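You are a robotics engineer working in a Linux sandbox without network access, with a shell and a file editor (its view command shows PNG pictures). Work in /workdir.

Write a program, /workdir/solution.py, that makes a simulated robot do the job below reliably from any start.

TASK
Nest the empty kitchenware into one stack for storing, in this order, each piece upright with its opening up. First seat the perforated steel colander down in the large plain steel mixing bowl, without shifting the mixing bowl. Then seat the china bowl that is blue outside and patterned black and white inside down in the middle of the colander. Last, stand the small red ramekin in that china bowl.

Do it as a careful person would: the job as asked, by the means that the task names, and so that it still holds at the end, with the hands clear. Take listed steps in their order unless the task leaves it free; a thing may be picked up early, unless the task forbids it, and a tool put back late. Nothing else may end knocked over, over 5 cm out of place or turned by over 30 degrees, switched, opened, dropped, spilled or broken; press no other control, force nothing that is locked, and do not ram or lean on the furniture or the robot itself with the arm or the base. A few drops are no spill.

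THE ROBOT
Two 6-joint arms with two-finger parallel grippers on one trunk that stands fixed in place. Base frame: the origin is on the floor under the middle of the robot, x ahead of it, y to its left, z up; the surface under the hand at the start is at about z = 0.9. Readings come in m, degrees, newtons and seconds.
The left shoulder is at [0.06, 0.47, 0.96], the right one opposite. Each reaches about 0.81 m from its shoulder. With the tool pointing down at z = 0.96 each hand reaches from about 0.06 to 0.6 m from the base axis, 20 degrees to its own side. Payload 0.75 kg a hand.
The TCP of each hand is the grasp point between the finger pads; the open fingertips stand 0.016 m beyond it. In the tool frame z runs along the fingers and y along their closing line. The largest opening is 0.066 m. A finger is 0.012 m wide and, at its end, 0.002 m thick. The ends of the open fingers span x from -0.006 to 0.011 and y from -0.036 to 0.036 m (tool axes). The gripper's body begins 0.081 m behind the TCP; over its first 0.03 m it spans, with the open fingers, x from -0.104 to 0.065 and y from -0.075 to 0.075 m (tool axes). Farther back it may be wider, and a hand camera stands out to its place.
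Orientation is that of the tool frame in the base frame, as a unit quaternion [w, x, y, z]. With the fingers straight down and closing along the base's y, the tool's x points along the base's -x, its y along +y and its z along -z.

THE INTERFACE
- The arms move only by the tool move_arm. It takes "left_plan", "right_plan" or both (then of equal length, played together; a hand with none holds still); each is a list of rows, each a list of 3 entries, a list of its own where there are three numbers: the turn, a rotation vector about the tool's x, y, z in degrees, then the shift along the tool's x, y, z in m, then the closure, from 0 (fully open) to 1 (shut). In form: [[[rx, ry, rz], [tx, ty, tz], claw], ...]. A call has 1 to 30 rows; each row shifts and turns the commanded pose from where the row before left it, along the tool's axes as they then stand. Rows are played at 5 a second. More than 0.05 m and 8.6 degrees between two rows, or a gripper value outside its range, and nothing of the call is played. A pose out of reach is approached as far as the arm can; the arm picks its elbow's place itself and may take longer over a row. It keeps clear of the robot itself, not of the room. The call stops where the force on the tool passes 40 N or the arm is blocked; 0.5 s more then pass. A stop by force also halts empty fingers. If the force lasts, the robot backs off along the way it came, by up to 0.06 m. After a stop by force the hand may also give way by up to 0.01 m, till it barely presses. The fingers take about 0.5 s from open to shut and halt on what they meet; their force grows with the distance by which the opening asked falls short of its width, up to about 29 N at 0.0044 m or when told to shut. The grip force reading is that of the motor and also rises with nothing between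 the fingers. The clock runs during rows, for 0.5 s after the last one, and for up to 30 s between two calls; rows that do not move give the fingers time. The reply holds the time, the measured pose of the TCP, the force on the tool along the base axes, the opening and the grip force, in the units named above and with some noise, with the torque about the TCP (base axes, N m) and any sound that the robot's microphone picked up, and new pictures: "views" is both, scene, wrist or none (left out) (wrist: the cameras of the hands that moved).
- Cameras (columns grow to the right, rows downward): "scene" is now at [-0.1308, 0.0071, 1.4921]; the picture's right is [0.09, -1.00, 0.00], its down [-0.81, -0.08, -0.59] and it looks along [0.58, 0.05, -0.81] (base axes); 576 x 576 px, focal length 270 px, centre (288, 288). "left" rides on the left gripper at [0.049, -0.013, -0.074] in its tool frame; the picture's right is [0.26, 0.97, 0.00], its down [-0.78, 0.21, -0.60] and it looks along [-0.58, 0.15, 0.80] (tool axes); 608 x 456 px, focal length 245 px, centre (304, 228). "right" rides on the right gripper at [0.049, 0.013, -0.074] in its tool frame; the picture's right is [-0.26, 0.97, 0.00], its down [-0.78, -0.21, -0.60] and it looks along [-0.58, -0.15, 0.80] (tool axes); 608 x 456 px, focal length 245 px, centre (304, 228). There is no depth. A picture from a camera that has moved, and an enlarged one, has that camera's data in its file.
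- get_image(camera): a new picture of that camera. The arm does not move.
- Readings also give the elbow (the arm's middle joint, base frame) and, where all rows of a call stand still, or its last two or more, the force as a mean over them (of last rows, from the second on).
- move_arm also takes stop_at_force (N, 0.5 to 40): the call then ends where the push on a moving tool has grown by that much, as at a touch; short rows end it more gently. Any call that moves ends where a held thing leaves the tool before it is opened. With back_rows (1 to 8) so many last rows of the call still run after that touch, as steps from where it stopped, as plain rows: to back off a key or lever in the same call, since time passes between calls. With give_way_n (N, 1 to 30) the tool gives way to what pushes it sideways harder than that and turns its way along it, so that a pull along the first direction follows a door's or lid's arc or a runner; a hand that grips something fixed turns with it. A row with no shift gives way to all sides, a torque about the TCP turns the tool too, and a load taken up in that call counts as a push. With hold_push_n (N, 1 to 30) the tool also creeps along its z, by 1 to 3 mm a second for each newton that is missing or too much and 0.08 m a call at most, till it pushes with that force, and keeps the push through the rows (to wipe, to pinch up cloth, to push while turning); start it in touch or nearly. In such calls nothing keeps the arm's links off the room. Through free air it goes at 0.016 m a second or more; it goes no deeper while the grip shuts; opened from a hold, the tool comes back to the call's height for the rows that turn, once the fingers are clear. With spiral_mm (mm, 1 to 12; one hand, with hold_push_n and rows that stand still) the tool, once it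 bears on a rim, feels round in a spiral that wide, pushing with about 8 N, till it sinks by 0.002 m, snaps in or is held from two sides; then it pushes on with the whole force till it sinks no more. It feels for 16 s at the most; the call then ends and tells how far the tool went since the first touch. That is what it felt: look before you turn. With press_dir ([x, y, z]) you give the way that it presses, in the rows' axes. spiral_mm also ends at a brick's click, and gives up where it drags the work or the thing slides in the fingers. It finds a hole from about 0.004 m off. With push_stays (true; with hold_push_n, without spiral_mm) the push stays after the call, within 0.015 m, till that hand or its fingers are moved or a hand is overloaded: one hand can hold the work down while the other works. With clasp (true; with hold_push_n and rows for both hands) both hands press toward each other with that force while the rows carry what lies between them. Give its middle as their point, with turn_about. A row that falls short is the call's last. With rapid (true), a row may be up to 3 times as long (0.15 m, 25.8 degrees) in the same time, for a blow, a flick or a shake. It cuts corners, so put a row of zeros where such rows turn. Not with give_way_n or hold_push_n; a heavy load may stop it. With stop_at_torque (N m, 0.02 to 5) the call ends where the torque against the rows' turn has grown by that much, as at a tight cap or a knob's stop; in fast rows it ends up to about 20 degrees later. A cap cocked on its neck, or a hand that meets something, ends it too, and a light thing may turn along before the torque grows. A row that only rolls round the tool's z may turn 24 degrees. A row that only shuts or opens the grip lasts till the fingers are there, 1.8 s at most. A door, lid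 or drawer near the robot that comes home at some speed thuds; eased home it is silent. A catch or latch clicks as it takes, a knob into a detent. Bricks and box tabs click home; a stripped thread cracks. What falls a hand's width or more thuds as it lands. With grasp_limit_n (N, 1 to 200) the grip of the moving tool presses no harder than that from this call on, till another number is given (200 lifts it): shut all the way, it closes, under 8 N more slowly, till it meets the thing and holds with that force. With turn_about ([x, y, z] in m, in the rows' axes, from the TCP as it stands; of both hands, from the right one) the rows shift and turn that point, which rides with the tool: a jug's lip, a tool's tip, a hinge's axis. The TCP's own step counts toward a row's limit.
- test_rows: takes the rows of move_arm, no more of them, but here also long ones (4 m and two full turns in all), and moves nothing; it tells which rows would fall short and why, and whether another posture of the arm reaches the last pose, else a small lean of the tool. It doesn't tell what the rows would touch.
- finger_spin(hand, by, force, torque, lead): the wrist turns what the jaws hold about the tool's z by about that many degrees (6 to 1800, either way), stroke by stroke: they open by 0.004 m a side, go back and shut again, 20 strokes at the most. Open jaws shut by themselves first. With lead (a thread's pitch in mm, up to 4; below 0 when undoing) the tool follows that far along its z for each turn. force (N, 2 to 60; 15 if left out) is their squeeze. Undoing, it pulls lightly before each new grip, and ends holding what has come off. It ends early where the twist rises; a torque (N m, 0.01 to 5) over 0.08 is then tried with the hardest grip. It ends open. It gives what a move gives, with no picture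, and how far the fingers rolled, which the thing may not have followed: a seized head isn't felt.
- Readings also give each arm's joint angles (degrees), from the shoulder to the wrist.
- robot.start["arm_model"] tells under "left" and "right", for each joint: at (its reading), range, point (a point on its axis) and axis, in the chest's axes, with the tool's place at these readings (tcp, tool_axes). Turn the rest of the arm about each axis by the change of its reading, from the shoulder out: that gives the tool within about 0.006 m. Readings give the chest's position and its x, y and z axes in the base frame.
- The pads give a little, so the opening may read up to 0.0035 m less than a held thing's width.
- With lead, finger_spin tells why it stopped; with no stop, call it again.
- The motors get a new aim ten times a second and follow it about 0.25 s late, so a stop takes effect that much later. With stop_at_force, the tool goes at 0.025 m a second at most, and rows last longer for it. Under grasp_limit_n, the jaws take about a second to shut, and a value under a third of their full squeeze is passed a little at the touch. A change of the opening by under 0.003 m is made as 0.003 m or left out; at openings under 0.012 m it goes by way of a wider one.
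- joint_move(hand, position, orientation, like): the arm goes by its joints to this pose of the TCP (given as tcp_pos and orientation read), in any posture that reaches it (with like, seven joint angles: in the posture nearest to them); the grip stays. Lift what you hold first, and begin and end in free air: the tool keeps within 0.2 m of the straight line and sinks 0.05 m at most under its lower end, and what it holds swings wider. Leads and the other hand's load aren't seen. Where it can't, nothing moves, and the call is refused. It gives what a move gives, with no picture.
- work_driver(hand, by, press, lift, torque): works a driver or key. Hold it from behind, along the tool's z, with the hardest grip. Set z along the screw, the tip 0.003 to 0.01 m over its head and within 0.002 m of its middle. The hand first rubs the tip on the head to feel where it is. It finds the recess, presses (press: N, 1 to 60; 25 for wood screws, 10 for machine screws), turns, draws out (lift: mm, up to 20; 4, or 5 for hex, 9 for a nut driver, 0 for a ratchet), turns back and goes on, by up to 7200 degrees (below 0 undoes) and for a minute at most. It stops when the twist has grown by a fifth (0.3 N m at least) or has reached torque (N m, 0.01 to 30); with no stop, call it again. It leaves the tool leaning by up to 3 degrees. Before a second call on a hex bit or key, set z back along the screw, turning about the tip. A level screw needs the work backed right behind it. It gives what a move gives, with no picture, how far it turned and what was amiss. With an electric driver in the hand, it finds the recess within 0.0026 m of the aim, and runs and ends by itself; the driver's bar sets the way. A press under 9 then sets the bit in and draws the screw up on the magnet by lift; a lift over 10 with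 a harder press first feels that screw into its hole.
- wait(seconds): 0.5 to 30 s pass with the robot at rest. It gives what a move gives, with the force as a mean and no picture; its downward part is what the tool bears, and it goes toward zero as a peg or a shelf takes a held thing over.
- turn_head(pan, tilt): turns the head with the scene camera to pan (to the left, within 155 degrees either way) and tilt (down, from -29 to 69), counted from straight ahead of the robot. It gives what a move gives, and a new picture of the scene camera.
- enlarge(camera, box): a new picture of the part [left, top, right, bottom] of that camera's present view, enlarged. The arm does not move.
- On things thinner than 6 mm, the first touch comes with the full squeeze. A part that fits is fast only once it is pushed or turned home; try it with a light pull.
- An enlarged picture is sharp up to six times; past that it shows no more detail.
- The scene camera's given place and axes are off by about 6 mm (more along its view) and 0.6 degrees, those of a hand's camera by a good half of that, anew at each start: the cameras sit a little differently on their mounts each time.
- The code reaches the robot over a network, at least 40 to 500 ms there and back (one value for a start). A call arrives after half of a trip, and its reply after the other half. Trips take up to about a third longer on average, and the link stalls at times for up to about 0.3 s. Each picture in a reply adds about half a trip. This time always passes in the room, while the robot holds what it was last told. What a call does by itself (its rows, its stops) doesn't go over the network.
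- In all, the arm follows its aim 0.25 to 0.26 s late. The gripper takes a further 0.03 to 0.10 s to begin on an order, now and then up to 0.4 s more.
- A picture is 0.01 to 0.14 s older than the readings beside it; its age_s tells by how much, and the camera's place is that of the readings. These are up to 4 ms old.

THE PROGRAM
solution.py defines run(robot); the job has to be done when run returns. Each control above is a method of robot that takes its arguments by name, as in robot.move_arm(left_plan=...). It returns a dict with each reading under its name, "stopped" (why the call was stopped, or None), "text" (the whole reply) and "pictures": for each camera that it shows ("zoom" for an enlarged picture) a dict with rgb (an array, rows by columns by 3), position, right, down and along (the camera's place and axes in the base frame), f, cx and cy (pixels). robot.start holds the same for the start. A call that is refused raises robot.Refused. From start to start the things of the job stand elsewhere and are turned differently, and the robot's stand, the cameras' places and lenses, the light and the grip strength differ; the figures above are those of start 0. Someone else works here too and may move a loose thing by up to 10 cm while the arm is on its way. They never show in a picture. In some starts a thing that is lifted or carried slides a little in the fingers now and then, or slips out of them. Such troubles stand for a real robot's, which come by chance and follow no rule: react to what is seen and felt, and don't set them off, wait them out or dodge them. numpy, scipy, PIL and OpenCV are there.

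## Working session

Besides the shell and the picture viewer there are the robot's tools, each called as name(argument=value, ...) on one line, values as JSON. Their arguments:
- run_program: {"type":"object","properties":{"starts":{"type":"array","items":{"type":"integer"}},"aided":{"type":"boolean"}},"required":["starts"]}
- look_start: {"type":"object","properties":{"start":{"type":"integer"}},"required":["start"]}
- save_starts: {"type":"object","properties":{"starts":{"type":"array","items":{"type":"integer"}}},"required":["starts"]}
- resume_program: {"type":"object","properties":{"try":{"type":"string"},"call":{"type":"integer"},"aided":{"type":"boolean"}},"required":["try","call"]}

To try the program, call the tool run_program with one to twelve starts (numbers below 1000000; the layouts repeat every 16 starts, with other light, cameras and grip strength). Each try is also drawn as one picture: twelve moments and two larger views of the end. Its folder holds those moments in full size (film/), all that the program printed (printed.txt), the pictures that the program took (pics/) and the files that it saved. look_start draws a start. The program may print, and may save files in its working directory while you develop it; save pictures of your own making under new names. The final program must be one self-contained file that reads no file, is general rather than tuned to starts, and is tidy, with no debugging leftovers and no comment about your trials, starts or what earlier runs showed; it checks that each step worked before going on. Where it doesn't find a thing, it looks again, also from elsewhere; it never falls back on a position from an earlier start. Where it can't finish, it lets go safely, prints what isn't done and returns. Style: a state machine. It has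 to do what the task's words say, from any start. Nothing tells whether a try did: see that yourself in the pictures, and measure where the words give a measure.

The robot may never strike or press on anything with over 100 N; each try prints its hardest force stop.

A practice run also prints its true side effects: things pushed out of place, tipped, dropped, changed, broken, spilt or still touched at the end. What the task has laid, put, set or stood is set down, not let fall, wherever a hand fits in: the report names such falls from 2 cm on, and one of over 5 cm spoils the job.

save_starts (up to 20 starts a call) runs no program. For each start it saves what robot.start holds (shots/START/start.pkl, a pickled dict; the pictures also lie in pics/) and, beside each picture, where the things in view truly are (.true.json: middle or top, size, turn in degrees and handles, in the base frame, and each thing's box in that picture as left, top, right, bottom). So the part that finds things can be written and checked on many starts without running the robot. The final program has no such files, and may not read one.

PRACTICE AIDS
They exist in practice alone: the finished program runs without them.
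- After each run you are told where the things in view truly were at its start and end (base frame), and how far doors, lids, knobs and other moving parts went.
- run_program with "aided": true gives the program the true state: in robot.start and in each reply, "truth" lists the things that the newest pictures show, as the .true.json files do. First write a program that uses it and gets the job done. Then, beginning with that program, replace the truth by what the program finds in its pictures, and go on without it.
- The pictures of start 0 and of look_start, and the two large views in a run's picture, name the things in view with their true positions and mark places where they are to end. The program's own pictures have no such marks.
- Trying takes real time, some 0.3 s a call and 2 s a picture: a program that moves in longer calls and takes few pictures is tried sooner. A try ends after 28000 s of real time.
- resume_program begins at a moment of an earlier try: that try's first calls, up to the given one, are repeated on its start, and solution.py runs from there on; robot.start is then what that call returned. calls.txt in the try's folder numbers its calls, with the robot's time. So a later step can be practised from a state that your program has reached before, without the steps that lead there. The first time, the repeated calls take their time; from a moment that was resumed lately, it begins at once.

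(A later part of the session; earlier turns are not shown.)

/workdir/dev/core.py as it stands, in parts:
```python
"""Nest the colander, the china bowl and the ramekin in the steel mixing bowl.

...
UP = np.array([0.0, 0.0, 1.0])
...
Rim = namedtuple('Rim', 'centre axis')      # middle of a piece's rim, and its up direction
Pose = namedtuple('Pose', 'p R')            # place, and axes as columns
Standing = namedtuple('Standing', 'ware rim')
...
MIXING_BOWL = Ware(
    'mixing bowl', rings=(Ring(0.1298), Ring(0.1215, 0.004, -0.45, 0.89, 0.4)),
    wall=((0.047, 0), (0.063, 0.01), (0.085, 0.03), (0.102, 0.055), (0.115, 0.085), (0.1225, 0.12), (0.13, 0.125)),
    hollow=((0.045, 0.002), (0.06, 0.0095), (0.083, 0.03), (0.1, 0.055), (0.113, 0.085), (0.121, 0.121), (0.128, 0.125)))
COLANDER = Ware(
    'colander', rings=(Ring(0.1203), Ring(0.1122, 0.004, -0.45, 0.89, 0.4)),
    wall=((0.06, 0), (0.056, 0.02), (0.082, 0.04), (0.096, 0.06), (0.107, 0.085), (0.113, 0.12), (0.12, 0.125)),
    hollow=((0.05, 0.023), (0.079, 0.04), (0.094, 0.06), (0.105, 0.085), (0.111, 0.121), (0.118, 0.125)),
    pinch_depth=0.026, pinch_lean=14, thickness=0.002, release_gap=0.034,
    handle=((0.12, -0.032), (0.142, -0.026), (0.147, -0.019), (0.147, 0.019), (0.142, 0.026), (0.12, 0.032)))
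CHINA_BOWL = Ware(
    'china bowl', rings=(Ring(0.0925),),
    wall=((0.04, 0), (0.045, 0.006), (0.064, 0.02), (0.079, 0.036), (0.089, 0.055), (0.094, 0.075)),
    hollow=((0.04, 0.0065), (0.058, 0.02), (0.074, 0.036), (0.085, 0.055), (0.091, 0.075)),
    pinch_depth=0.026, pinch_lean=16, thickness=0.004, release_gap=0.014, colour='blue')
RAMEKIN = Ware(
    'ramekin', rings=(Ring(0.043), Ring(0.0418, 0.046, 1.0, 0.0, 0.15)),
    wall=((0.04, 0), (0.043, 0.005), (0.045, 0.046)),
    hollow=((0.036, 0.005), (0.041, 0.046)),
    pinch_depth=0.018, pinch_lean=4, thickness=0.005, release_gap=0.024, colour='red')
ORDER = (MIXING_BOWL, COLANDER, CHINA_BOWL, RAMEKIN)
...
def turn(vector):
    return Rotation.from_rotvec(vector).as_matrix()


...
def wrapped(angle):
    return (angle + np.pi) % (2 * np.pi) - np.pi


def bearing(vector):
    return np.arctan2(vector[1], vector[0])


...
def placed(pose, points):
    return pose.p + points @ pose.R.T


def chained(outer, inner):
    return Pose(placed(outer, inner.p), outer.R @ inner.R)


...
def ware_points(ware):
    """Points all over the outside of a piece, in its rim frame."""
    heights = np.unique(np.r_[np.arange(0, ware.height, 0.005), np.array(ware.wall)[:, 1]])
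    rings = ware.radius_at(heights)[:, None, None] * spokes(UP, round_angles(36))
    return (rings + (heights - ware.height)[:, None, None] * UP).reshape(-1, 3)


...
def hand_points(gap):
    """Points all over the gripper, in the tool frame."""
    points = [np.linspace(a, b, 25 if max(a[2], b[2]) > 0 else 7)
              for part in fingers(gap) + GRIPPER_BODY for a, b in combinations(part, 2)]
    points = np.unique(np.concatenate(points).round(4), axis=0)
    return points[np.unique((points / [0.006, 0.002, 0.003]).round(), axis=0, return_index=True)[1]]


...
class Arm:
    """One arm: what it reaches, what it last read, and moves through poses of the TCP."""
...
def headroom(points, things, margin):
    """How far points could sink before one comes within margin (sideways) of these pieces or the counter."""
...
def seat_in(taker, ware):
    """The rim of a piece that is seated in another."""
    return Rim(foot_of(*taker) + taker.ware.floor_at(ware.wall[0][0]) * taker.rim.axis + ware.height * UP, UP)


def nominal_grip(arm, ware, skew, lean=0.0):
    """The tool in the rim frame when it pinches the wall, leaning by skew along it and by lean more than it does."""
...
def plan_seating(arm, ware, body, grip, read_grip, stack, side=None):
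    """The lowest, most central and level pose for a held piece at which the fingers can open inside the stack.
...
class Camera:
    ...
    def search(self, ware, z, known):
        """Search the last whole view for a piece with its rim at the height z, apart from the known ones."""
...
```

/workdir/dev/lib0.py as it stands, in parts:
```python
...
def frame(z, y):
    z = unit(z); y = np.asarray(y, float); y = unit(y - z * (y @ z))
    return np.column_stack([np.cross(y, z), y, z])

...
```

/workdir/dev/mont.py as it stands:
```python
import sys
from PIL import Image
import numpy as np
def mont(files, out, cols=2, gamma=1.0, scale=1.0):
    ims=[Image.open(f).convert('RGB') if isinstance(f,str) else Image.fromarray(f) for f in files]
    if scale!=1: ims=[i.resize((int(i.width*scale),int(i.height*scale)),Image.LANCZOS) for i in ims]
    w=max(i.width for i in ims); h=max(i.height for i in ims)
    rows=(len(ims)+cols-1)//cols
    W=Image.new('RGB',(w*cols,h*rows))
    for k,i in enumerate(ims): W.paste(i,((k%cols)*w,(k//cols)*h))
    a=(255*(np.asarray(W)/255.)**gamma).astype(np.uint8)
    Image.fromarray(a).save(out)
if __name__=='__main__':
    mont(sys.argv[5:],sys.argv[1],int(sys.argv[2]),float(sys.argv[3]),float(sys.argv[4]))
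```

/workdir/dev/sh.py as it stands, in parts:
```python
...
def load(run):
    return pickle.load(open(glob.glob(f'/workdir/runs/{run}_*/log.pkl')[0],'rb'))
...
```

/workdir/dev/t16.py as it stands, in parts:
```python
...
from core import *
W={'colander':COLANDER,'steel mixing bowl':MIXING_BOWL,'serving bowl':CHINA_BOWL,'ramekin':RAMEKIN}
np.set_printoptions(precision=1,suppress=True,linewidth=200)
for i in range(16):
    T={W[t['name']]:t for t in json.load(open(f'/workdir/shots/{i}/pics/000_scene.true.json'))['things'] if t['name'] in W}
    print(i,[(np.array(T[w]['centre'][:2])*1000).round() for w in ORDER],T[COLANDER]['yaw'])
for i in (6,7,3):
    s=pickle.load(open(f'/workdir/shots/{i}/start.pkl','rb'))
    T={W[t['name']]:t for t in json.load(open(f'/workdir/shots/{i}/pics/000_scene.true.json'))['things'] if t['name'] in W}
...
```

```bash
cd /workdir/dev; awk '/== locate ramekin/{f=1} f' ../runs/008_start22/dev.txt | tail -n +121 | grep -v "fit col" | grep -v "fit ram sl" | cut -c1-200 | tail -60; echo ......; awk '/== locate china/{exit} 1' ../runs/008_start22/dev.txt | grep -v "fit mix" | cut -c1-200 | head -50
```

```text
      plan_seating side -40 tip 3 foot [0.  0.  0.6] now [ 0.4 -2.9 30.6] grip [r 39 d 17 [8. 3.]] read [r 36 d 13 [ 7. -5.]]
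   #194 r t=379.1 p=[ 373.7 -100.4  991.2] lag=[-0.3  0.4 -9.6] F=24 gap=3.9 over=-45 
ramekin: it does not show over the stack
== recover ramekin t=379.1
   #197 r t=384.5 p=[ 369.3 -100.7 1114.8] lag=[  0.1   3.7 -20.3] F=8 gap=3.9 over=-16 
   #198 r t=388.4 p=[ 468.5 -327.7 1122. ] lag=[  2.6   2.2 -11.8] F=24 gap=3.9 over=-42 
   #199 fit ram r s=0.93 move=[ 0.3 -6.4 -2.3] axis=[-1.   1.9] err=[  2.2 -11.5  -0.8] true=[ 503. -301. 1101.] tilt 6
== sight_stack ramekin t=388.4
   #202 l t=393.6 p=[ 259.   142.2 1285.1] lag=[-4.2  3.7  5.4] F=8 gap=33.6 over=-17 
== carry ramekin t=393.6
      plan_seating side -40 tip 3 foot [0.  0.  0.6] now [  90.1 -204.2  133.2] grip [r 40 d 17 [ 6. -0.]] read [r 37 d 13 [ 4. -7.]]
   #205 r t=399.3 p=[ 361.5 -107.  1134.3] lag=[-3.9 -1.8 -1.1] F=18 gap=3.9 over=-16 
   #206 fit ram r s=0.94 move=[-3.5 -4.6 -2.9] axis=[-8.3 -3.1] err=[  4.8 -12.7   3.2] true=[ 398.  -99. 1115.] tilt 11
== lower ramekin t=399.3
      plan_seating side -40 tip 3 foot [0.  0.  0.6] now [ -2.5   2.4 152.4] grip [r 39 d 17 [ 6. -0.]] read [r 36 d 14 [ 5. -8.]]
   #209 r t=404.8 p=[ 371.8  -98.3 1055.2] lag=[-4.1  1.7 -1.1] F=29 gap=3.9 over=-16 
      plan_seating side -40 tip 3 foot [0.  0.  0.6] now [ 0.   3.7 64.1] grip [r 39 d 17 [7. 0.]] read [r 37 d 13 [ 7. -7.]]
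   #212 r t=409.3 p=[ 373.7 -101.  1014. ] lag=[-2.5  1.8 -6. ] F=16 gap=3.9 over=-32 
      plan_seating side -40 tip 3 foot [0.  0.  0.6] now [ 0.5 -2.8 23.2] grip [r 39 d 18 [8. 4.]] read [r 37 d 15 [ 8. -4.]]
   #215 r t=413.6 p=[ 373.6 -101.4  991. ] lag=[ -1.1   1.5 -15. ] F=26 gap=3.9 over=-50 
ramekin: it does not show over the stack
== recover ramekin t=413.6
   #218 r t=419.1 p=[ 370.4 -101.3 1113.4] lag=[  0.7   3.2 -20.6] F=8 gap=3.9 over=-16 
   #219 r t=422.9 p=[ 469.6 -328.1 1120.9] lag=[  3.6   1.8 -11.8] F=24 gap=3.9 over=-44 
   #220 fit ram r s=0.92 move=[ 0.4 -6.4 -6.7] axis=[-0.2  2.1] err=[  1.1 -11.9  -0.9] true=[ 505. -301. 1096.] tilt 6
== sight_stack ramekin t=422.9
   #223 l t=427.9 p=[ 258.4  141.7 1285.4] lag=[-4.9  3.3  5.7] F=1 gap=33.6 over=-17 
== carry ramekin t=427.9
      plan_seating side -40 tip 3 foot [0.  0.  0.6] now [  90.2 -204.8  128.6] grip [r 40 d 13 [8. 0.]] read [r 37 d 10 [ 6. -7.]]
   #226 r t=433.6 p=[ 361.8 -107.6 1137.3] lag=[-3.5 -2.2 -1.2] F=3 gap=3.9 over=-17 
   #227 fit ram r s=0.93 move=[-2.2 -4.5 -7.4] axis=[-8.1 -3.4] err=[  4.1 -13.2   4. ] true=[ 400.  -99. 1114.] tilt 12
== lower ramekin t=433.6
      plan_seating side -40 tip 3 foot [0.  0.  0.6] now [ -0.4   2.4 150.9] grip [r 40 d 14 [8. 0.]] read [r 37 d 9 [ 6. -8.]]
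   #230 r t=439.1 p=[ 371.6  -99.4 1060.3] lag=[-4.  -0.1 -1. ] F=30 gap=3.9 over=-11 
      plan_seating side -40 tip 3 foot [0.  0.  0.6] now [-0.2  2.9 63.5] grip [r 40 d 13 [ 9. -0.]] read [r 37 d 8 [ 7. -9.]]
   #233 r t=443.6 p=[ 373.6 -100.2 1023.3] lag=[-2.3  1.  -2. ] F=11 gap=3.9 over=-27 
      plan_seating side -40 tip 3 foot [0.  0.  0.6] now [ 0.7 -1.6 26.7] grip [r 40 d 14 [9. 3.]] read [r 37 d 9 [ 8. -5.]]
   #236 r t=448.1 p=[ 373.1 -100.8  995.6] lag=[ -1.2   1.4 -13.7] F=25 gap=3.9 over=-45 
ramekin: it does not show over the stack
== recover ramekin t=448.1
   #239 r t=453.4 p=[ 368.6 -102.9 1118.4] lag=[  0.8   2.2 -21.3] F=9 gap=3.9 over=-15 
   #240 r t=457.3 p=[ 467.7 -327.4 1126. ] lag=[  2.6   3.  -12.5] F=16 gap=3.9 over=-43 
   #241 fit ram r s=0.80 move=[  1.3  -3.9 -13.5] axis=[2.2 8.2] err=[  1.  -12.   -0.7] true=[ 503. -300. 1095.] tilt 3
== sight_stack ramekin t=457.3
   #244 l t=462.5 p=[ 258.5  141.5 1285.2] lag=[-4.8  3.   5.5] F=0 gap=33.6 over=-17 
== carry ramekin t=462.5
      plan_seating side -40 tip 3 foot [0.  0.  0.6] now [  86.3 -206.8  125.6] grip [r 42 d 11 [13.  3.]] read [r 39 d 5 [12. -6.]]
   #247 r t=466.7 p=[ 445.8 -265.5 1139.5] lag=[  82.2 -160.8   -2.9] F=14 gap=0.0 over=-18 stopped in row 5 (right hand): the held thing left the tool; the commanded pose is now the measured one hear
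ramekin: a move was stopped: stopped in row 5 (right hand): the held thing left the tool; the commanded pose is now the measured one
== give_up ramekin t=466.7
   #248 r t=468.9 p=[ 445.8 -265.7 1139. ] lag=[ 0.  -0.2 -0.5] F=10 gap=24.0 over=-44 
   #249 r t=471.3 p=[ 439.1 -268.5 1180.2] lag=[-2.2 -2.8  0.9] F=26 gap=24.0 over=-18 
   #250 r t=473.0 p=[ 441.9 -266.9 1186.5] lag=[  3.7  -0.4 -11.9] F=9 gap=24.0 over=-17 
   #251 r t=476.6 p=[ 305.2 -471.9 1155.9] lag=[ 5.3 -2.  -4. ] F=15 gap=24.0 over=-123 
   #252 l t=480.0 p=[ 293.9  472.7 1167.2] lag=[-6.2  2.6  7.3] F=5 gap=33.6 over=-123 
Not done: nesting the ramekin.
 END mixing bowl [0.403, -0.1, 0.962] tilt 0 [0.9, 1.025]
 END colander [0.403, -0.1, 0.974] tilt 3 [0.905, 1.043]
 END china bowl [0.407, -0.098, 0.971] tilt 3 [0.927, 1.015]
 END ramekin [0.502, -0.3, 1.095] tilt 3 [1.069, 1.12]
......
== survey mixing bowl t=0.0
   #1 r t=2.2 p=[ 302.4 -471.2 1157.3] lag=[ 2.5 -1.3 -2.6] F=16 gap=66.0 over=-123 
      find_handles 135 0.13
== locate colander t=3.8
   #6 fit col s s=0.69 move=[ 5.3 -0.3 -4.9] axis=[-0.1  0.2] err=[ 5.4 -0.6 -4.4] true=[410. 180. 962.] tilt 0
      find_handles 92 0.68
      plan_pinch left 140 [r 111 d 24 [ 12. -27.]] gap 0.046 cost 12.5
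      plan_pinch right -143 [r 112 d 24 [18. 27.]] gap 0.046 cost 23.0
== sight_stack colander t=8.0
   #9 r t=16.1 p=[ 242.9 -271.5 1306.9] lag=[-2.1 -2.1 -0. ] F=23 gap=66.0 over=-17 
== approach colander t=16.1
   #12 l t=21.3 p=[ 334.8  287.  1078.8] lag=[0.6 2.2 2.8] F=6 gap=45.9 over=-164 
== close_in colander t=21.3
   #13 fit col l s=0.66 move=[-4.3  8.4 -8. ] axis=[ 3.8 -2. ] err=[-8.5  8.3 -7.4] true=[410. 180. 962.] tilt 0
   #14 l t=24.8 p=[ 323.3  262.1 1021.8] lag=[1.7 1.8 3. ] F=7 gap=45.9 over=-192 
   #15 l t=26.6 p=[ 320.5  259.5 1014.9] lag=[1.5 2.4 3.3] F=6 gap=45.9 over=-198 
== grasp colander t=26.6
   #16 l t=29.4 p=[ 321.3  257.  1013. ] lag=[ 2.3 -0.1  1.4] F=2 gap=4.2 over=-198 
== lift colander t=29.4
   #17 l t=33.6 p=[ 318.6  259.2 1166.6] lag=[ 0.   1.2 -5. ] F=5 gap=0.0 over=-98 stopped in row 13 (left hand): the held thing left the tool; the commanded pose is now the measured one
colander: a move was stopped: stopped in row 13 (left hand): the held thing left the tool; the commanded pose is now the measured one
== recover colander t=33.6
   #18 l t=35.8 p=[ 318.7  259.3 1166.6] lag=[0.1 0.1 0. ] F=6 gap=33.9 over=-100 
   #19 l t=38.8 p=[ 303.3  467.9 1157.4] lag=[ 3.2 -2.2 -2.5] F=16 gap=33.9 over=-123 
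   #20 r t=41.8 p=[ 298.1 -469.9 1162.8] lag=[-1.8  0.   2.9] F=8 gap=66.0 over=-123 
== locate colander t=41.8
   #22 fit col s s=0.63 move=[ 4.6  4.7 -5. ] axis=[-0.3  0.3] err=[ 3.9 -1.7 -4.5] true=[271. 291. 962.] tilt 0
      find_handles 74 0.72
      plan_pinch left 124 [r 111 d 24 [ 12. -27.]] gap 0.046 cost 12.8
      plan_pinch right -146 [r 112 d 22 [36. 27.]] gap 0.046 cost 46.0
== sight_stack colander t=43.4
   #25 r t=51.4 p=[ 240.8 -273.3 1307.4] lag=[-4.3 -3.8  0.4] F=19 gap=66.0 over=-17 
== approach colander t=51.4
   #28 l t=56.3 p=[ 228.7  409.5 1076.9] lag=[ 1.  -0.9  0.9] F=11 gap=45.9 over=-226 
== close_in colander t=56.3
   #29 fit col l s=0.72 move=[-4.9  8.4 -3.4] axis=[ 3.6 -0.4] err=[-9.3  4.5 -2.8] true=[271. 291. 962.] tilt 0
   #30 l t=59.7 p=[ 207.4  392.6 1021.5] lag=[ 1.7 -0.  -0.1] F=12 gap=45.9 over=-277 
   #31 l t=61.6 p=[ 203.4  388.1 1016.3] lag=[ 0.9 -0.2  0.5] F=12 gap=45.9 over=-284 
== grasp colander t=61.6
   #32 l t=64.0 p=[ 202.8  386.1 1017. ] lag=[ 0.3 -2.2  1.2] F=7 gap=4.2 over=-284 
== lift colander t=64.0
   #33 l t=67.9 p=[ 197.2  388.7 1174.1] lag=[-2.7  2.6 -2.1] F=16 gap=4.2 over=-155 
   #34 fit col l s=0.53 move=[ -0.3  -0.8 -23. ] axis=[ 5.4 -8. ] err=[ -5.8   9.6 -13.3] true=[ 258.  294. 1112.] tilt 4
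== carry colander t=67.9
      plan_seating side 10 tip 5 foot [0.  0.  9.1] now [-155.7  411.4  121.8] grip [r 113 d 18 [ 21. -27.]] read [r 113 d 22 [ 21. -27.]]
   #35 l t=74.3 p=[ 325.8   -8.2 1166.2] lag=[ 0.7  0.8 -6.8] F=8 gap=5.1 over=-16 
   #36 fit col l s=0.62 move=[  2.2  -6.9 -23.7] axis=[0.2 6.8] err=[  0.1  10.5 -10.4] true=[ 398. -110. 1131.] tilt 9
== lower colander t=74.3
   #37 fit col sr s=0.66 move=[ 0.1 -7.7  5.6] axis=[-1.9  9. ] err=[ 2.6  0.7 -1.1] true=[ 398. -110. 1131.] tilt 9
      plan_seating side 10 tip 5 foot [0.  0.  9.1] now [  0.4 -19.6 149.6] grip [r 112 d 20 [ 23. -23.]] read [r 119 d 22 [ 21. -22.]]
```

View /workdir/runs/008_start22/film.png

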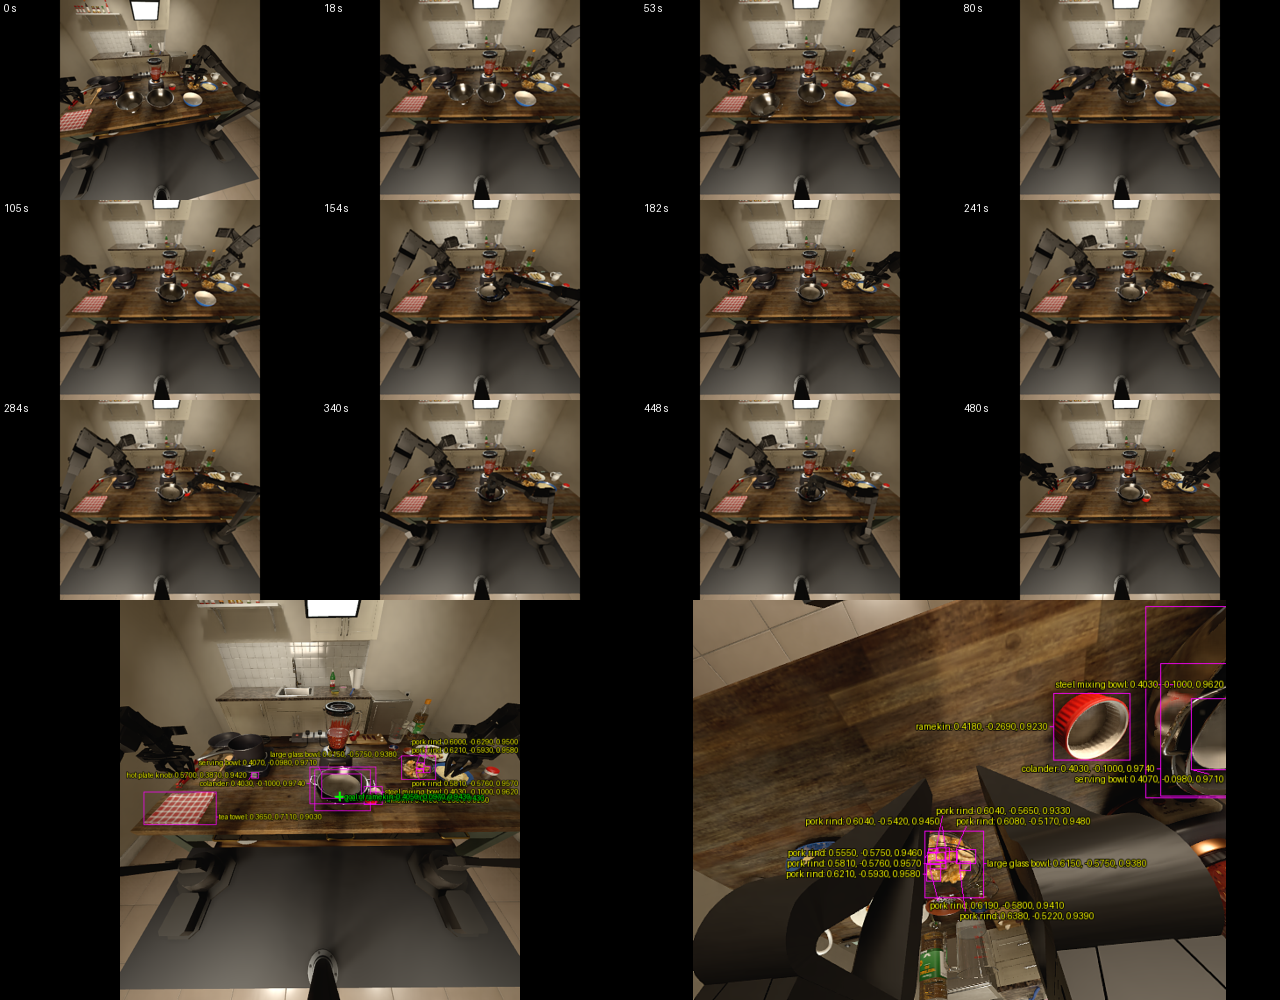

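```bash
cd /workdir/dev; python3 fv.py 4 0.7 8_22:147,150,153,174 && python3 -c "
from PIL import Image; print(Image.open('/workdir/pics/a.png').size)"
```

```text
(1704, 806)
```

View /workdir/pics/a.png

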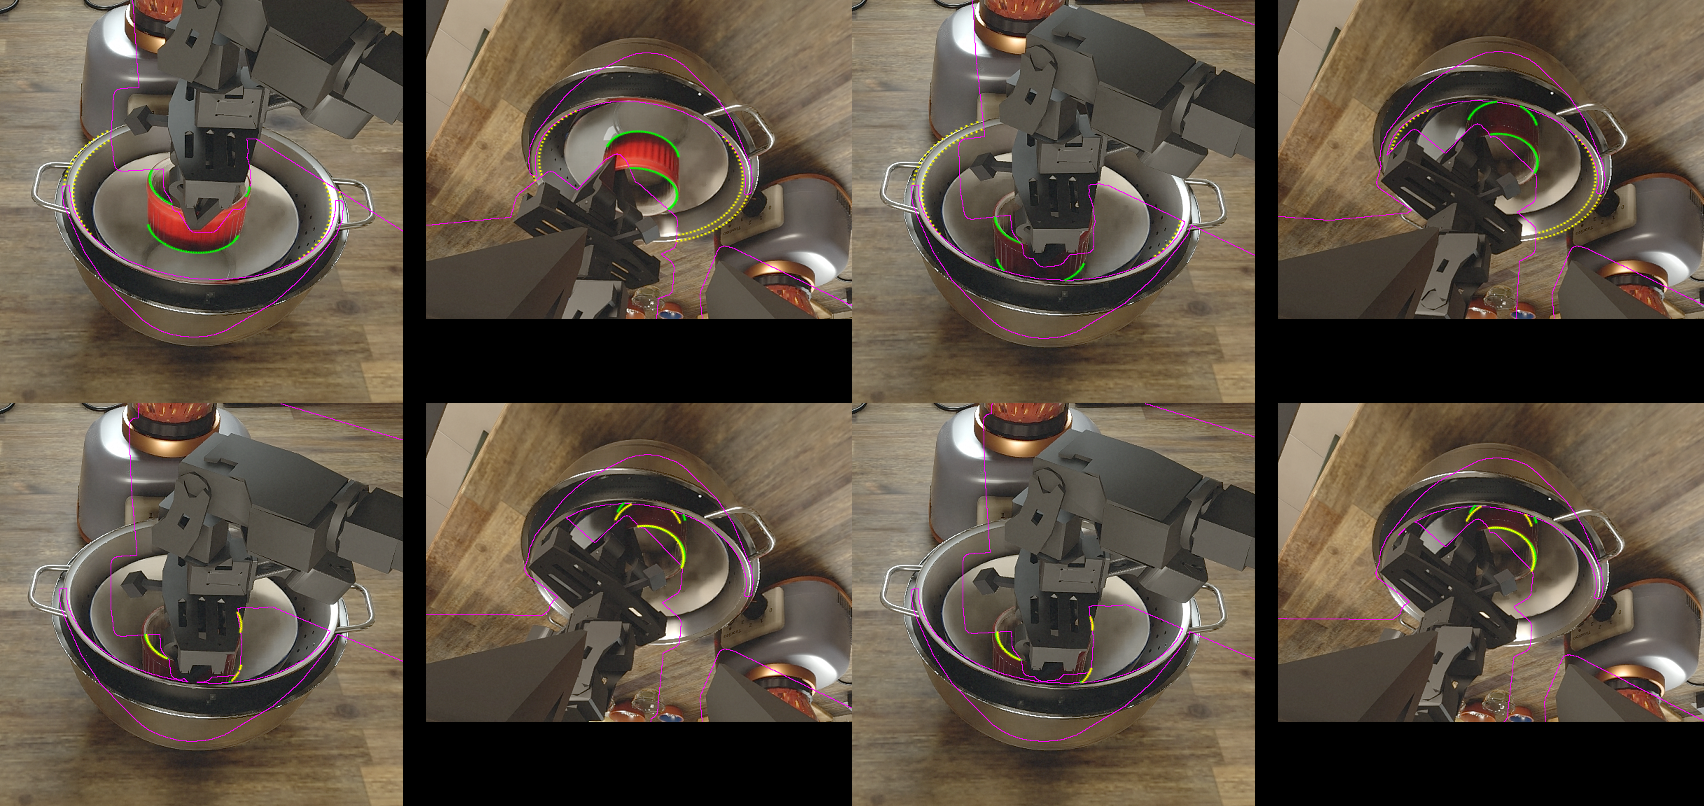

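```bash
cd /workdir/dev; cat > t18.py <<'E'
import sys,glob,re
for a in sys.argv[1:]:
  for d in sorted(glob.glob(f'/workdir/runs/{int(a):03d}_start*'),key=lambda s:int(s.split('start')[1])):
    out=''; w=None
    for l in open(d+'/dev.txt'):
        if l.startswith('== lift'): out+=f' | {l.split()[2][:3]}'
        m=re.search(r'plan_seating.* grip \[r \d+ d (-?\d+) \[\s*(-?\d+)\.\s+(-?\d+)\.\]',l)
        if m: out+=f' {m.group(1)}/{m.group(2)}'
    print(d.split('/')[-1][4:],out[:230])
E
python3 t18.py 7 8
```

```text
start1  | col 25/18 25/18 25/18 26/18 26/15 | chi 23/18 23/21 21/22 21/22 21/22 21/21 22/20 22/19 | ram 20/2 15/3 13/5 14/5 14/5 13/5 13/5 13/5
start3  | col 30/15 29/14 30/14 30/14 30/14 30/14 | chi 24/21 26/21 27/21 31/22 32/21 33/21 33/19 | ram 18/2 19/4 18/4 17/2 17/2 17/2 17/2
start4  | col 27/13 28/12 29/14 29/14 29/14 29/14 | chi 25/19 25/20 20/19 21/19 | ram 18/4 18/3 16/5 13/4 12/3 11/3
start5  | col 28/16 26/16 27/16 28/16 28/16 28/16 28/16 28/16 | chi 26/19 25/22 22/22 26/22 26/22 | ram 19/-0 21/1 18/2 17/3 18/4 18/4
start6  | col 24/17 25/18 24/19 25/19 24/19 25/19 24/18 | chi 26/11 24/22 21/23 21/22 21/22 | ram | ram 21/2 22/4 25/4 25/4 26/4 25/3 26/2
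start8  | col 29/8 29/12 31/12 32/12 31/12 32/9 | chi 24/19 24/19 20/19 21/19 22/19 22/19 22/19 22/19 | ram 17/4 16/4 16/6 15/4 16/4 16/4 17/4
start9  | col 30/12 29/12 32/12 33/12 32/12 32/12 | chi 27/12 25/19 23/19 21/19 22/17 | ram 19/5 17/9 15/10 13/10 14/10 13/10 11/11
start10  | col 26/12 27/12 25/11 25/11 25/11 | chi 25/19 24/18 23/18 23/15 25/18 24/17 | ram 21/2 23/3 24/4 23/3 23/3 22/2 22/2 21/1
start11  | col 27/12 27/12 29/13 30/13 30/13 30/13 | chi 26/21 24/21 19/21 22/21 21/21 22/18 | ram 19/1 19/1 22/2 22/1 22/0 21/-1
start12  | col 26/17 29/17 30/17 31/17 31/17 31/16 | chi 25/17 25/16 24/15 25/16 27/16 27/16 | ram 18/8 18/5 18/7 19/7 18/7 18/7
start13  | col 29/13 29/12 30/12 32/12 32/12 31/11 | chi 25/17 25/16 20/16 22/16 23/15 | ram 18/3 16/6 15/6 14/6 14/6 14/6 11/5
start15  | col 27/18 27/16 28/16 28/16 28/16
start16  | col 26/16 26/16 29/16 28/16 28/16 28/16 28/16 29/16 | chi 25/22 24/21 25/21 28/19 26/21 26/21 | ram 14/13 12/13 12/11 11/11 11/10 12/10
start18  | col 22/19 25/18 25/19 27/19 27/18 | chi 24/14 25/14 24/13 24/12 25/14 25/13 | ram 17/9 17/9 16/6 15/6 16/7 16/7
start20  | col 26/13 26/12 22/15 21/15 22/15 22/15 | chi 25/20 24/21 21/22 22/21 23/21 | ram 19/0 18/1 18/2 17/1 16/-0 15/1
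start22  | col | col 18/21 20/23 19/23 19/23 19/23 20/20 | chi 25/19 25/21 18/23 19/22 19/21 | ram | ram | ram 22/4 22/3 18/6 19/7 19/5 19/5 17/5 18/6 19/5 17/6 17/7 17/8 17/6 17/6 17/7 18/8 13/8 14/8 13/9 14/9 11/13
start23  | col 22/17 22/11 22/11 23/11 23/11 23/11 23/11 | chi 24/17 26/18 27/19 27/19 27/19 27/18 27/18 | ram 18/6 17/5 18/6 19/8 18/6 16/5 16/5 17/5
start28  | col 24/13 23/14 22/13 25/13 25/13 25/13 | chi 26/14 26/14 27/14 29/14 29/14 29/13 | ram 18/6 16/4 19/5 19/4 21/5 21/5 21/4
start30  | col 23/13 22/12 25/12 27/12 27/13 | chi 23/13 23/13 23/13 24/13 24/13 23/12 23/11 23/11 23/11 | ram 18/4 16/4 18/4 18/3 15/1 15/0
start31  | col 25/14 25/14 24/15 24/15 24/15 24/14 | chi 25/17 25/17 27/17 28/17 29/16 | ram 20/3 21/4 16/1 17/2 17/2
```

```bash
cd /workdir/dev; for s in 18 30; do awk '/== carry ramekin/{f=1} f' ../runs/008_start$s/dev.txt | grep -v "fit col" | cut -c1-170; done; python3 rel.py ram 8;  python3 rel.py col 8; python3 rel.py chi 8
```

```text
== carry ramekin t=122.3
      plan_seating side -50 tip 2 foot [ 0.   0.  13.8] now [ 159.4 -264.8   99.1] grip [r 42 d 17 [ 9. 24.]] read [r 42 d 18 [ 9. 24.]]
   #89 r t=126.8 p=[ 406.9   46.4 1118.4] lag=[ 2.   1.1 -6.4] F=10 gap=5.4 over=-17 
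   #90 fit ram r s=0.93 move=[ 0.   2.8 -1.5] axis=[-11.4 -15. ] err=[-1.8 -0.3 -2.1] true=[ 454.   53. 1110.] tilt 22
== lower ramekin t=126.8
   #91 fit ram sl s=0.80 move=[3.5 0.3 0.7] axis=[-13.9 -15.3] err=[2.7 0.1 0.2] true=[ 454.   53. 1109.] tilt 21
      plan_seating side -50 tip 0 foot [-2.  -0.1 12.9] now [ 14.2   7.7 134. ] grip [r 42 d 17 [ 9. 23.]] read [r 46 d 15 [ 7. 23.]]
   #93 r t=130.0 p=[ 397.8   45.7 1052.7] lag=[-0.4  0.5 -5. ] F=14 gap=5.4 over=-17 
   #94 fit ram sl s=0.74 move=[-0.7 -0.8  0.2] axis=[ -7.9 -11.3] err=[2.8 0.6 0.1] true=[ 443.   51. 1036.] tilt 10
      plan_seating side -50 tip -7 foot [ 4.   0.2 17.7] now [-5.1  4.3 55.3] grip [r 42 d 16 [ 6. 20.]] read [r 45 d 14 [ 4. 20.]]
   #96 r t=133.0 p=[ 404.4   45.6 1018.8] lag=[ 1.2 -2.  -7.3] F=34 gap=5.4 over=-6 
   #97 fit ram sl s=0.73 move=[ 0.8  0.4 -1. ] axis=[-9.2 -3.7] err=[ 3.6  0.6 -0.6] true=[ 450.   49. 1002.] tilt 8
      plan_seating side -50 tip -7 foot [ 4.   0.2 18.2] now [ 3.2 -0.8 19.6] grip [r 42 d 15 [ 6. 20.]] read [r 46 d 13 [ 4. 20.]]
   #99 r t=135.5 p=[ 402.8   48.6 1007.8] lag=[ 1.6 -1.9 -8.3] F=34 gap=5.4 over=-2 
   #100 fit ram sl s=0.76 move=[-0.6  0.2  0.9] axis=[-8.1 -1. ] err=[ 3.   0.7 -0.3] true=[448.  51. 991.] tilt 8
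      plan_seating side -50 tip -6 foot [ 4.   0.2 16.2] now [ 0.2  0.2 10.9] grip [r 42 d 16 [ 7. 21.]] read [r 45 d 14 [ 5. 21.]]
   #102 r t=137.9 p=[ 402.    50.9 1001.6] lag=[-0.3  0.2 -7. ] F=34 gap=5.4 over=-2 
   #103 fit ram sl s=0.73 move=[-0.5 -0.   0.4] axis=[-7.2 -1.6] err=[ 3.5  1.2 -0.4] true=[446.  53. 984.] tilt 6
      plan_seating side -50 tip -7 foot [ 4.   0.2 17.5] now [-1.6  2.9  2.4] grip [r 41 d 16 [ 7. 20.]] read [r 45 d 14 [ 4. 20.]]
== release ramekin t=137.9
   #105 r t=141.4 p=[ 402.    50.7 1001.3] lag=[-0.3 -0.  -7.3] F=17 gap=23.5 over=-2 
   #106 r t=143.5 p=[ 399.8   46.6 1014.8] lag=[  1.2   3.9 -32.7] F=9 gap=23.5 over=-1 
   #107 r t=145.5 p=[ 391.3   27.9 1112.2] lag=[  3.3   6.5 -22.7] F=33 gap=23.5 over=-18 
   #108 r t=149.3 p=[ 305.2 -471.4 1157.8] lag=[ 5.3 -1.4 -2.2] F=15 gap=23.5 over=-123 
== inspect ramekin t=149.3
   #109 fit ram sl s=0.92 move=[ 0.6 -0.  -0.4] axis=[ 0.9 -1.2] err=[2.3 0.1 0.5] true=[448.  52. 963.] tilt 1
   #111 l t=152.8 p=[ 297.6  469.  1165.7] lag=[-2.3 -1.   5.7] F=6 gap=33.7 over=-123 
All pieces are nested.
 END mixing bowl [0.452, 0.052, 0.962] tilt 0 [0.9, 1.025]
 END colander [0.452, 0.052, 0.974] tilt 1 [0.908, 1.04]
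 END china bowl [0.448, 0.052, 0.971] tilt 1 [0.932, 1.011]
 END ramekin [0.448, 0.052, 0.963] tilt 1 [0.939, 0.987]
== carry ramekin t=152.7
      plan_seating side -30 tip 0 foot [ 0.   0.  21.4] now [  79.5 -257.2   96.6] grip [r 45 d 18 [ 4. 27.]] read [r 45 d 19 [ 4. 27.]]
   #98 r t=157.1 p=[ 462.4  -28.8 1118.6] lag=[ 1.6 -2.7 -3. ] F=8 gap=5.8 over=-17 
   #99 fit ram r s=0.83 move=[ 3.7 -2.3 -0.7] axis=[-15.4 -13. ] err=[5.5 1.6 0.2] true=[ 504.  -15. 1113.] tilt 20
== lower ramekin t=157.1
   #100 fit ram sl s=0.77 move=[ 4.1 -9.7 -0.6] axis=[-13.2 -12.2] err=[ 8.4 -8.7  0.5] true=[ 504.  -15. 1113.] tilt 20
      plan_seating side -30 tip -4 foot [ 3.8  1.1 27.7] now [  6.6  -8.8 123.3] grip [r 45 d 16 [ 4. 27.]] read [r 47 d 20 [-0. 28.]]
   #102 r t=161.4 p=[ 458.9  -24.1 1046.4] lag=[-1.1 -1.9 -7.5] F=32 gap=5.8 over=-15 
   #103 fit ram sl s=0.74 move=[-1.3 -2.6  0.9] axis=[-9.1 -6.4] err=[ 9.1 -9.9  1.1] true=[ 496.   -3. 1039.] tilt 15
      plan_seating side -30 tip -4 foot [ 3.8  1.1 28.3] now [-2.3 -0.4 48.5] grip [r 43 d 18 [ 4. 29.]] read [r 46 d 22 [-0. 30.]]
   #105 r t=165.2 p=[ 464.9  -22.2 1021.2] lag=[-0.4 -0.5 -7.9] F=27 gap=5.8 over=-6 
   #106 fit ram sl s=0.83 move=[-0.5 -0.8 -0.6] axis=[-7.1 -5.7] err=[ 9.7 -9.1  0.1] true=[ 500.    0. 1012.] tilt 12
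      plan_seating side -30 tip -5 foot [ 3.8  1.1 24.4] now [ 1.6  3.2 24.4] grip [r 43 d 18 [ 3. 27.]] read [r 45 d 21 [-1. 28.]]
   #108 r t=168.8 p=[ 465.9  -25.5 1010.8] lag=[ 1.1 -2.6 -5.2] F=13 gap=5.8 over=-6 
   #109 fit ram sl s=0.92 move=[ 0.5 -1.  -1.8] axis=[-7.4 -5.9] err=[10.3 -9.8 -0.4] true=[ 501.   -3. 1000.] tilt 10
      plan_seating side -30 tip -7 foot [ 3.8  1.1 23.1] now [ 3.3 -0.5 13.2] grip [r 43 d 15 [ 1. 26.]] read [r 45 d 19 [-3. 26.]]
   #111 r t=172.2 p=[ 462.7  -24.7 1001.3] lag=[ 0.8 -3.5 -7.4] F=35 gap=5.8 over=-3 
   #112 fit ram sl s=0.89 move=[-0.2 -0.5 -0.2] axis=[-8.5 -4.2] err=[11.  -9.8 -1.3] true=[497.  -2. 991.] tilt 9
      plan_seating side -30 tip -8 foot [ 3.8  1.1 22.1] now [ 0.4 -0.1  4.3] grip [r 42 d 15 [ 0. 25.]] read [r 45 d 18 [-4. 25.]]
== release ramekin t=172.2
   #114 r t=175.8 p=[ 462.8  -24.3 1001.6] lag=[ 0.9 -3.1 -7.1] F=13 gap=23.8 over=-3 
   #115 r t=178.1 p=[ 462.5  -30.5 1023.5] lag=[  0.1   0.5 -23.9] F=9 gap=23.8 over=1 
   #116 r t=180.3 p=[ 467.1  -56.5 1113.8] lag=[  4.1   4.4 -23. ] F=19 gap=23.8 over=-18 
   #117 r t=183.9 p=[ 302.9 -470.1 1157.7] lag=[ 3.  -0.  -2.2] F=16 gap=23.8 over=-123 
== inspect ramekin t=183.9
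   #118 fit ram sl s=0.93 move=[ 2.2  0.1 -0.4] axis=[2.3 0.6] err=[10.4 -9.2  0.3] true=[498.  -2. 963.] tilt 2
   #120 l t=188.3 p=[ 302.6  469.7 1160.1] lag=[ 2.7 -0.2  0.2] F=8 gap=34.3 over=-123 
All pieces are nested.
 END mixing bowl [0.503, 0.001, 0.962] tilt 0 [0.9, 1.025]
 END colander [0.503, 0.001, 0.974] tilt 2 [0.907, 1.041]
 END china bowl [0.499, -0.002, 0.971] tilt 2 [0.93, 1.013]
 END ramekin [0.498, -0.002, 0.963] tilt 2 [0.938, 0.988]
8_start16 ram t 6 | h -1,  0 p -0,-10 t 3 m  0 t0 | h  2, 20 p -0,-10 t 3 m  0 t0 | h 16,117 p -0,-10 t 3 m  0 t0
8_start18 ram t 6 | h  0, -0 p -2,-21 t 1 m  0 t0 | h  2, 13 p -2,-21 t 1 m  0 t0 | h 12,111 p -2,-21 t 1 m  0 t0
8_start20 ram t 3 | h -1,  0 p -1, -6 t 3 m  0 t0 | h  0, 17 p -1, -6 t 3 m  0 t0 | h 10,137 p -1, -6 t 3 m  0 t0
8_start23 ram t 4 | h -0,  1 p -2, -4 t 3 m  0 t0 | h  1, 25 p -2, -4 t 3 m  0 t0 | h  3,150 p -2, -4 t 3 m  0 t0
8_start28 ram t 2 | h -1,  3 p -2, -6 t 1 m  0 t0 | h  0, 24 p -2, -6 t 1 m  0 t0 | h  8,124 p -2, -6 t 1 m  0 t0
8_start30 ram t 9 | h -0,  0 p -1,-27 t 2 m  0 t0 | h  3, 22 p -1,-27 t 2 m  0 t0 | h 13,112 p -1,-27 t 2 m  0 t0
8_start31 ram t 2 | h  0,  0 p  1, -2 t 1 m  0 t0 | h  1, 45 p  1, -2 t 1 m  0 t0 | h -1,132 p  1, -2 t 1 m  0 t0
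8_start16 col t 6 | h -0,  0 p  5, -8 t 2 m  2 t1 | h -0, 36 p  4, -8 t 5 m  2 t0 | h  9, 84 p  4, -9 t 3 m  2 t0
8_start18 col t 5 | h  0, -0 p  7, -6 t 3 m  1 t0 | h  3, 42 p  7, -6 t 3 m  1 t0 | h 10, 88 p  7, -6 t 3 m  1 t0
8_start20 col t 5 | h  0,  3 p  4,-10 t 3 m  0 t0 | h  5, 40 p  4,-10 t 3 m  0 t0 | h 11, 73 p  4,-10 t 3 m  0 t0
8_start22 col t 3 | h  0, -1 p  4, -4 t 2 m  1 t0 | h  5, 36 p  4, -4 t 2 m  1 t0 | h  9, 61 p  4, -4 t 2 m  1 t0
8_start23 col t 5 | h  0, -2 p  6,-12 t 3 m  1 t0 | h  2, 23 p  5,-11 t 5 m  1 t0 | h  6, 61 p  6,-12 t 3 m  1 t0
8_start28 col t 5 | h -2, -0 p  3, -7 t 2 m  1 t0 | h  4, 39 p  4, -8 t 3 m  3 t0 | h  2, 70 p  4, -8 t 3 m  3 t0
8_start30 col t 5 | h  0,  0 p  6,-11 t 3 m  1 t0 | h  2, 28 p  6,-11 t 3 m  1 t0 | h  6, 60 p  6,-11 t 3 m  1 t0
8_start31 col t 5 | h -1, -0 p  5, -9 t 3 m  0 t0 | h  3, 46 p  5, -9 t 3 m -1 t0 | h  5, 72 p  5, -9 t 3 m -1 t0
8_start16 ser t10 | h -0,  1 p  2, -1 t10 m -0 t1 | h  4, 49 p  4, -9 t 3 m -0 t0 | h 10,105 p  4, -9 t 3 m -0 t0
8_start18 ser t12 | h  1,  0 p  1, -3 t13 m  0 t0 | h  3, 21 p  8,-16 t 1 m  0 t0 | h  8, 88 p  8,-16 t 1 m  0 t0
8_start20 ser t 6 | h  0, -0 p  2, -3 t 5 m -1 t0 | h  4, 33 p 14, -2 t22 m -1 t0 | h 13,101 p 11,-16 t 3 m -0 t0
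8_start22 ser t 9 | h  1, -0 p  4,-13 t 5 m  0 t0 | h  3, 39 p  5,-15 t 3 m  0 t0 | h 11,118 p  5,-15 t 3 m  0 t0
8_start23 ser t12 | h  0, -1 p  1, -5 t11 m  0 t0 | h  2, 29 p  0,-13 t 3 m  0 t0 | h 12,117 p  0,-13 t 3 m  0 t0
8_start28 ser t10 | h  0,  0 p  1,-13 t 3 m  1 t0 | h  0, 25 p  0,-15 t 1 m  1 t0 | h  7, 95 p  0,-15 t 1 m  1 t0
8_start30 ser t12 | h -0, -1 p  1, -3 t10 m -1 t0 | h  2, 32 p 11,-16 t 2 m -1 t0 | h 10, 94 p 11,-16 t 2 m -1 t0
8_start31 ser t 9 | h  0,  2 p  2,-10 t 4 m  2 t0 | h  2, 47 p  3,-12 t 1 m  2 t0 | h  5,102 p  3,-12 t 1 m  2 t0
```

```bash
cd /workdir/dev; cat > t19.py <<'E'
from tools import *
import time, types, dataclasses, core
from core import *
W={'colander':COLANDER,'steel mixing bowl':MIXING_BOWL,'serving bowl':CHINA_BOWL,'ramekin':RAMEKIN}
np.set_printoptions(precision=1,suppress=True,linewidth=200)
for i in (2,14):
    s=pickle.load(open(f'/workdir/shots/{i}/start.pkl','rb'))
    T={W[t['name']]:t for t in json.load(open(f'/workdir/shots/{i}/pics/000_scene.true.json'))['things'] if t['name'] in W}
    rob=types.SimpleNamespace(start=s); arm=Arm(rob,'right')
    print('span',arm.span,'hand',arm.hand_length,arm.shoulder)
    stack=[Standing(MIXING_BOWL,Rim(np.array(T[MIXING_BOWL]['centre'])+[0.005,0.003,.0625],UP))]
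    for w in ORDER[1:3]: stack.append(Standing(w,seat_in(stack[-1],w)))
    for depth,gap in ((.018,.024),(.018,.016),(.014,.016)):
      w=dataclasses.replace(RAMEKIN,pinch_depth=depth,release_gap=gap); body=ware_points(w)
      for flip in (0,1):
        out=[]
        for skew in (0,9,18,27,36):
          best=None
          for lean in (0,):
            g=nominal_grip(arm,w,skew,lean)
            if flip: g=Pose(g.p,g.R@turn([0,0,np.pi]))
            st=plan_seating(arm,w,body,g,g,stack); st=plan_seating(arm,w,body,g,g,stack,st.side)
            seat=seat_in(stack[-1],w); pose=chained(st.frame,g)
            P=placed(pose,hand_points(gap)); hs=[headroom(P[k:k+1],stack,.003) for k in range(len(P))]; k=int(np.argmin(hs))
            out.append(f"sk{skew} s{np.degrees(wrapped(st.side-bearing(arm.shoulder-seat.centre))):.0f} t{np.degrees(np.arcsin(st.frame.R[2,0])):.0f} dz{st.rise*1e3:.0f} {(hand_points(gap)[k]*1e3).round().astype(int)}")
        print(i,depth,gap,flip,' | '.join(out))
E
python3 t19.py
```

```text
span 0.5888471732577846 hand 0.19980492986911008 [ 0.1 -0.5  1. ]
2 0.018 0.024 0 sk0 s0 t-14 dz24 [-19 -29 -26] | sk9 s-20 t-13 dz24 [-20 -30 -29] | sk18 s-30 t-9 dz21 [-21 -31 -32] | sk27 s-50 t-1 dz21 [-110   17  -96] | sk36 s-70 t12 dz41 [-110   25  -96]
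2 0.018 0.024 1 sk0 s0 t-14 dz22 [-20  29 -29] | sk9 s-20 t-13 dz24 [ 22  29 -29] | sk18 s-30 t-9 dz21 [ 22  31 -32] | sk27 s-60 t0 dz22 [ 64  25 -74] | sk36 s-70 t12 dz22 [ 64  25 -74]
2 0.018 0.016 0 sk0 s0 t-13 dz18 [ 22 -26 -29] | sk9 s-20 t-12 dz19 [-21 -27 -32] | sk18 s-30 t-9 dz15 [-23 -29 -38] | sk27 s-50 t-1 dz21 [-110   17  -96] | sk36 s-70 t12 dz41 [-110   25  -96]
2 0.018 0.016 1 sk0 s0 t-13 dz17 [-21  27 -32] | sk9 s-20 t-13 dz18 [ 21  77 -79] | sk18 s-30 t-8 dz19 [ 64  25 -74] | sk27 s-60 t0 dz22 [ 64  25 -74] | sk36 s-70 t12 dz22 [ 64  25 -74]
2 0.014 0.016 0 sk0 s0 t-13 dz13 [-21 -27 -32] | sk9 s-20 t-13 dz15 [-22 -28 -35] | sk18 s-30 t-8 dz12 [-22 -28 -35] | sk27 s-60 t0 dz17 [-110   17  -96] | sk36 s-70 t5 dz30 [-96  25 -96]
2 0.014 0.016 1 sk0 s0 t-13 dz13 [-21  27 -32] | sk9 s-20 t-12 dz17 [ 22  25 -29] | sk18 s-30 t-8 dz15 [ 64  25 -74] | sk27 s-60 t0 dz18 [ 64  25 -74] | sk36 s-70 t12 dz19 [ 64  25 -74]
span 0.5888862568696741 hand 0.19970585870224236 [ 0.1 -0.5  1. ]
14 0.018 0.024 0 sk0 s0 t-13 dz19 [ 22 -30 -29] | sk9 s-10 t-12 dz21 [-21 -31 -32] | sk18 s-40 t-7 dz13 [-23 -33 -38] | sk27 s-60 t2 dz20 [-110   17  -96] | sk36 s-70 t12 dz41 [-110   25  -96]
14 0.018 0.024 1 sk0 s0 t-12 dz19 [-20  29 -29] | sk9 s-10 t-11 dz21 [ 22  29 -29] | sk18 s-40 t-6 dz17 [ 22  29 -29] | sk27 s-70 t3 dz18 [ 64  25 -74] | sk36 s-70 t12 dz22 [ 64  25 -74]
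14 0.018 0.016 0 sk0 s0 t-12 dz12 [-21 -77 -79] | sk9 s-10 t-11 dz15 [-22 -28 -35] | sk18 s-40 t-6 dz7 [-21 -77 -79] | sk27 s-60 t2 dz20 [-110   17  -96] | sk36 s-70 t12 dz41 [-110   25  -96]
14 0.018 0.016 1 sk0 s0 t-12 dz12 [-21  77 -79] | sk9 s-10 t-11 dz15 [ 23  28 -35] | sk18 s-40 t-6 dz16 [ 64  25 -74] | sk27 s-70 t3 dz18 [ 64  25 -74] | sk36 s-70 t12 dz22 [ 64  25 -74]
14 0.014 0.016 0 sk0 s0 t-12 dz8 [ 23 -28 -35] | sk9 s-10 t-11 dz10 [-23 -29 -38] | sk18 s-30 t-6 dz4 [-23 -29 -38] | sk27 s-70 t3 dz15 [-110   17  -96] | sk36 s-70 t5 dz30 [-96  25 -96]
14 0.014 0.016 1 sk0 s0 t-12 dz8 [-21  77 -79] | sk9 s-10 t-11 dz9 [ 21  77 -79] | sk18 s-40 t-6 dz12 [ 64  25 -74] | sk27 s-60 t3 dz15 [ 64  25 -74] | sk36 s-70 t12 dz19 [ 64  25 -74]
```

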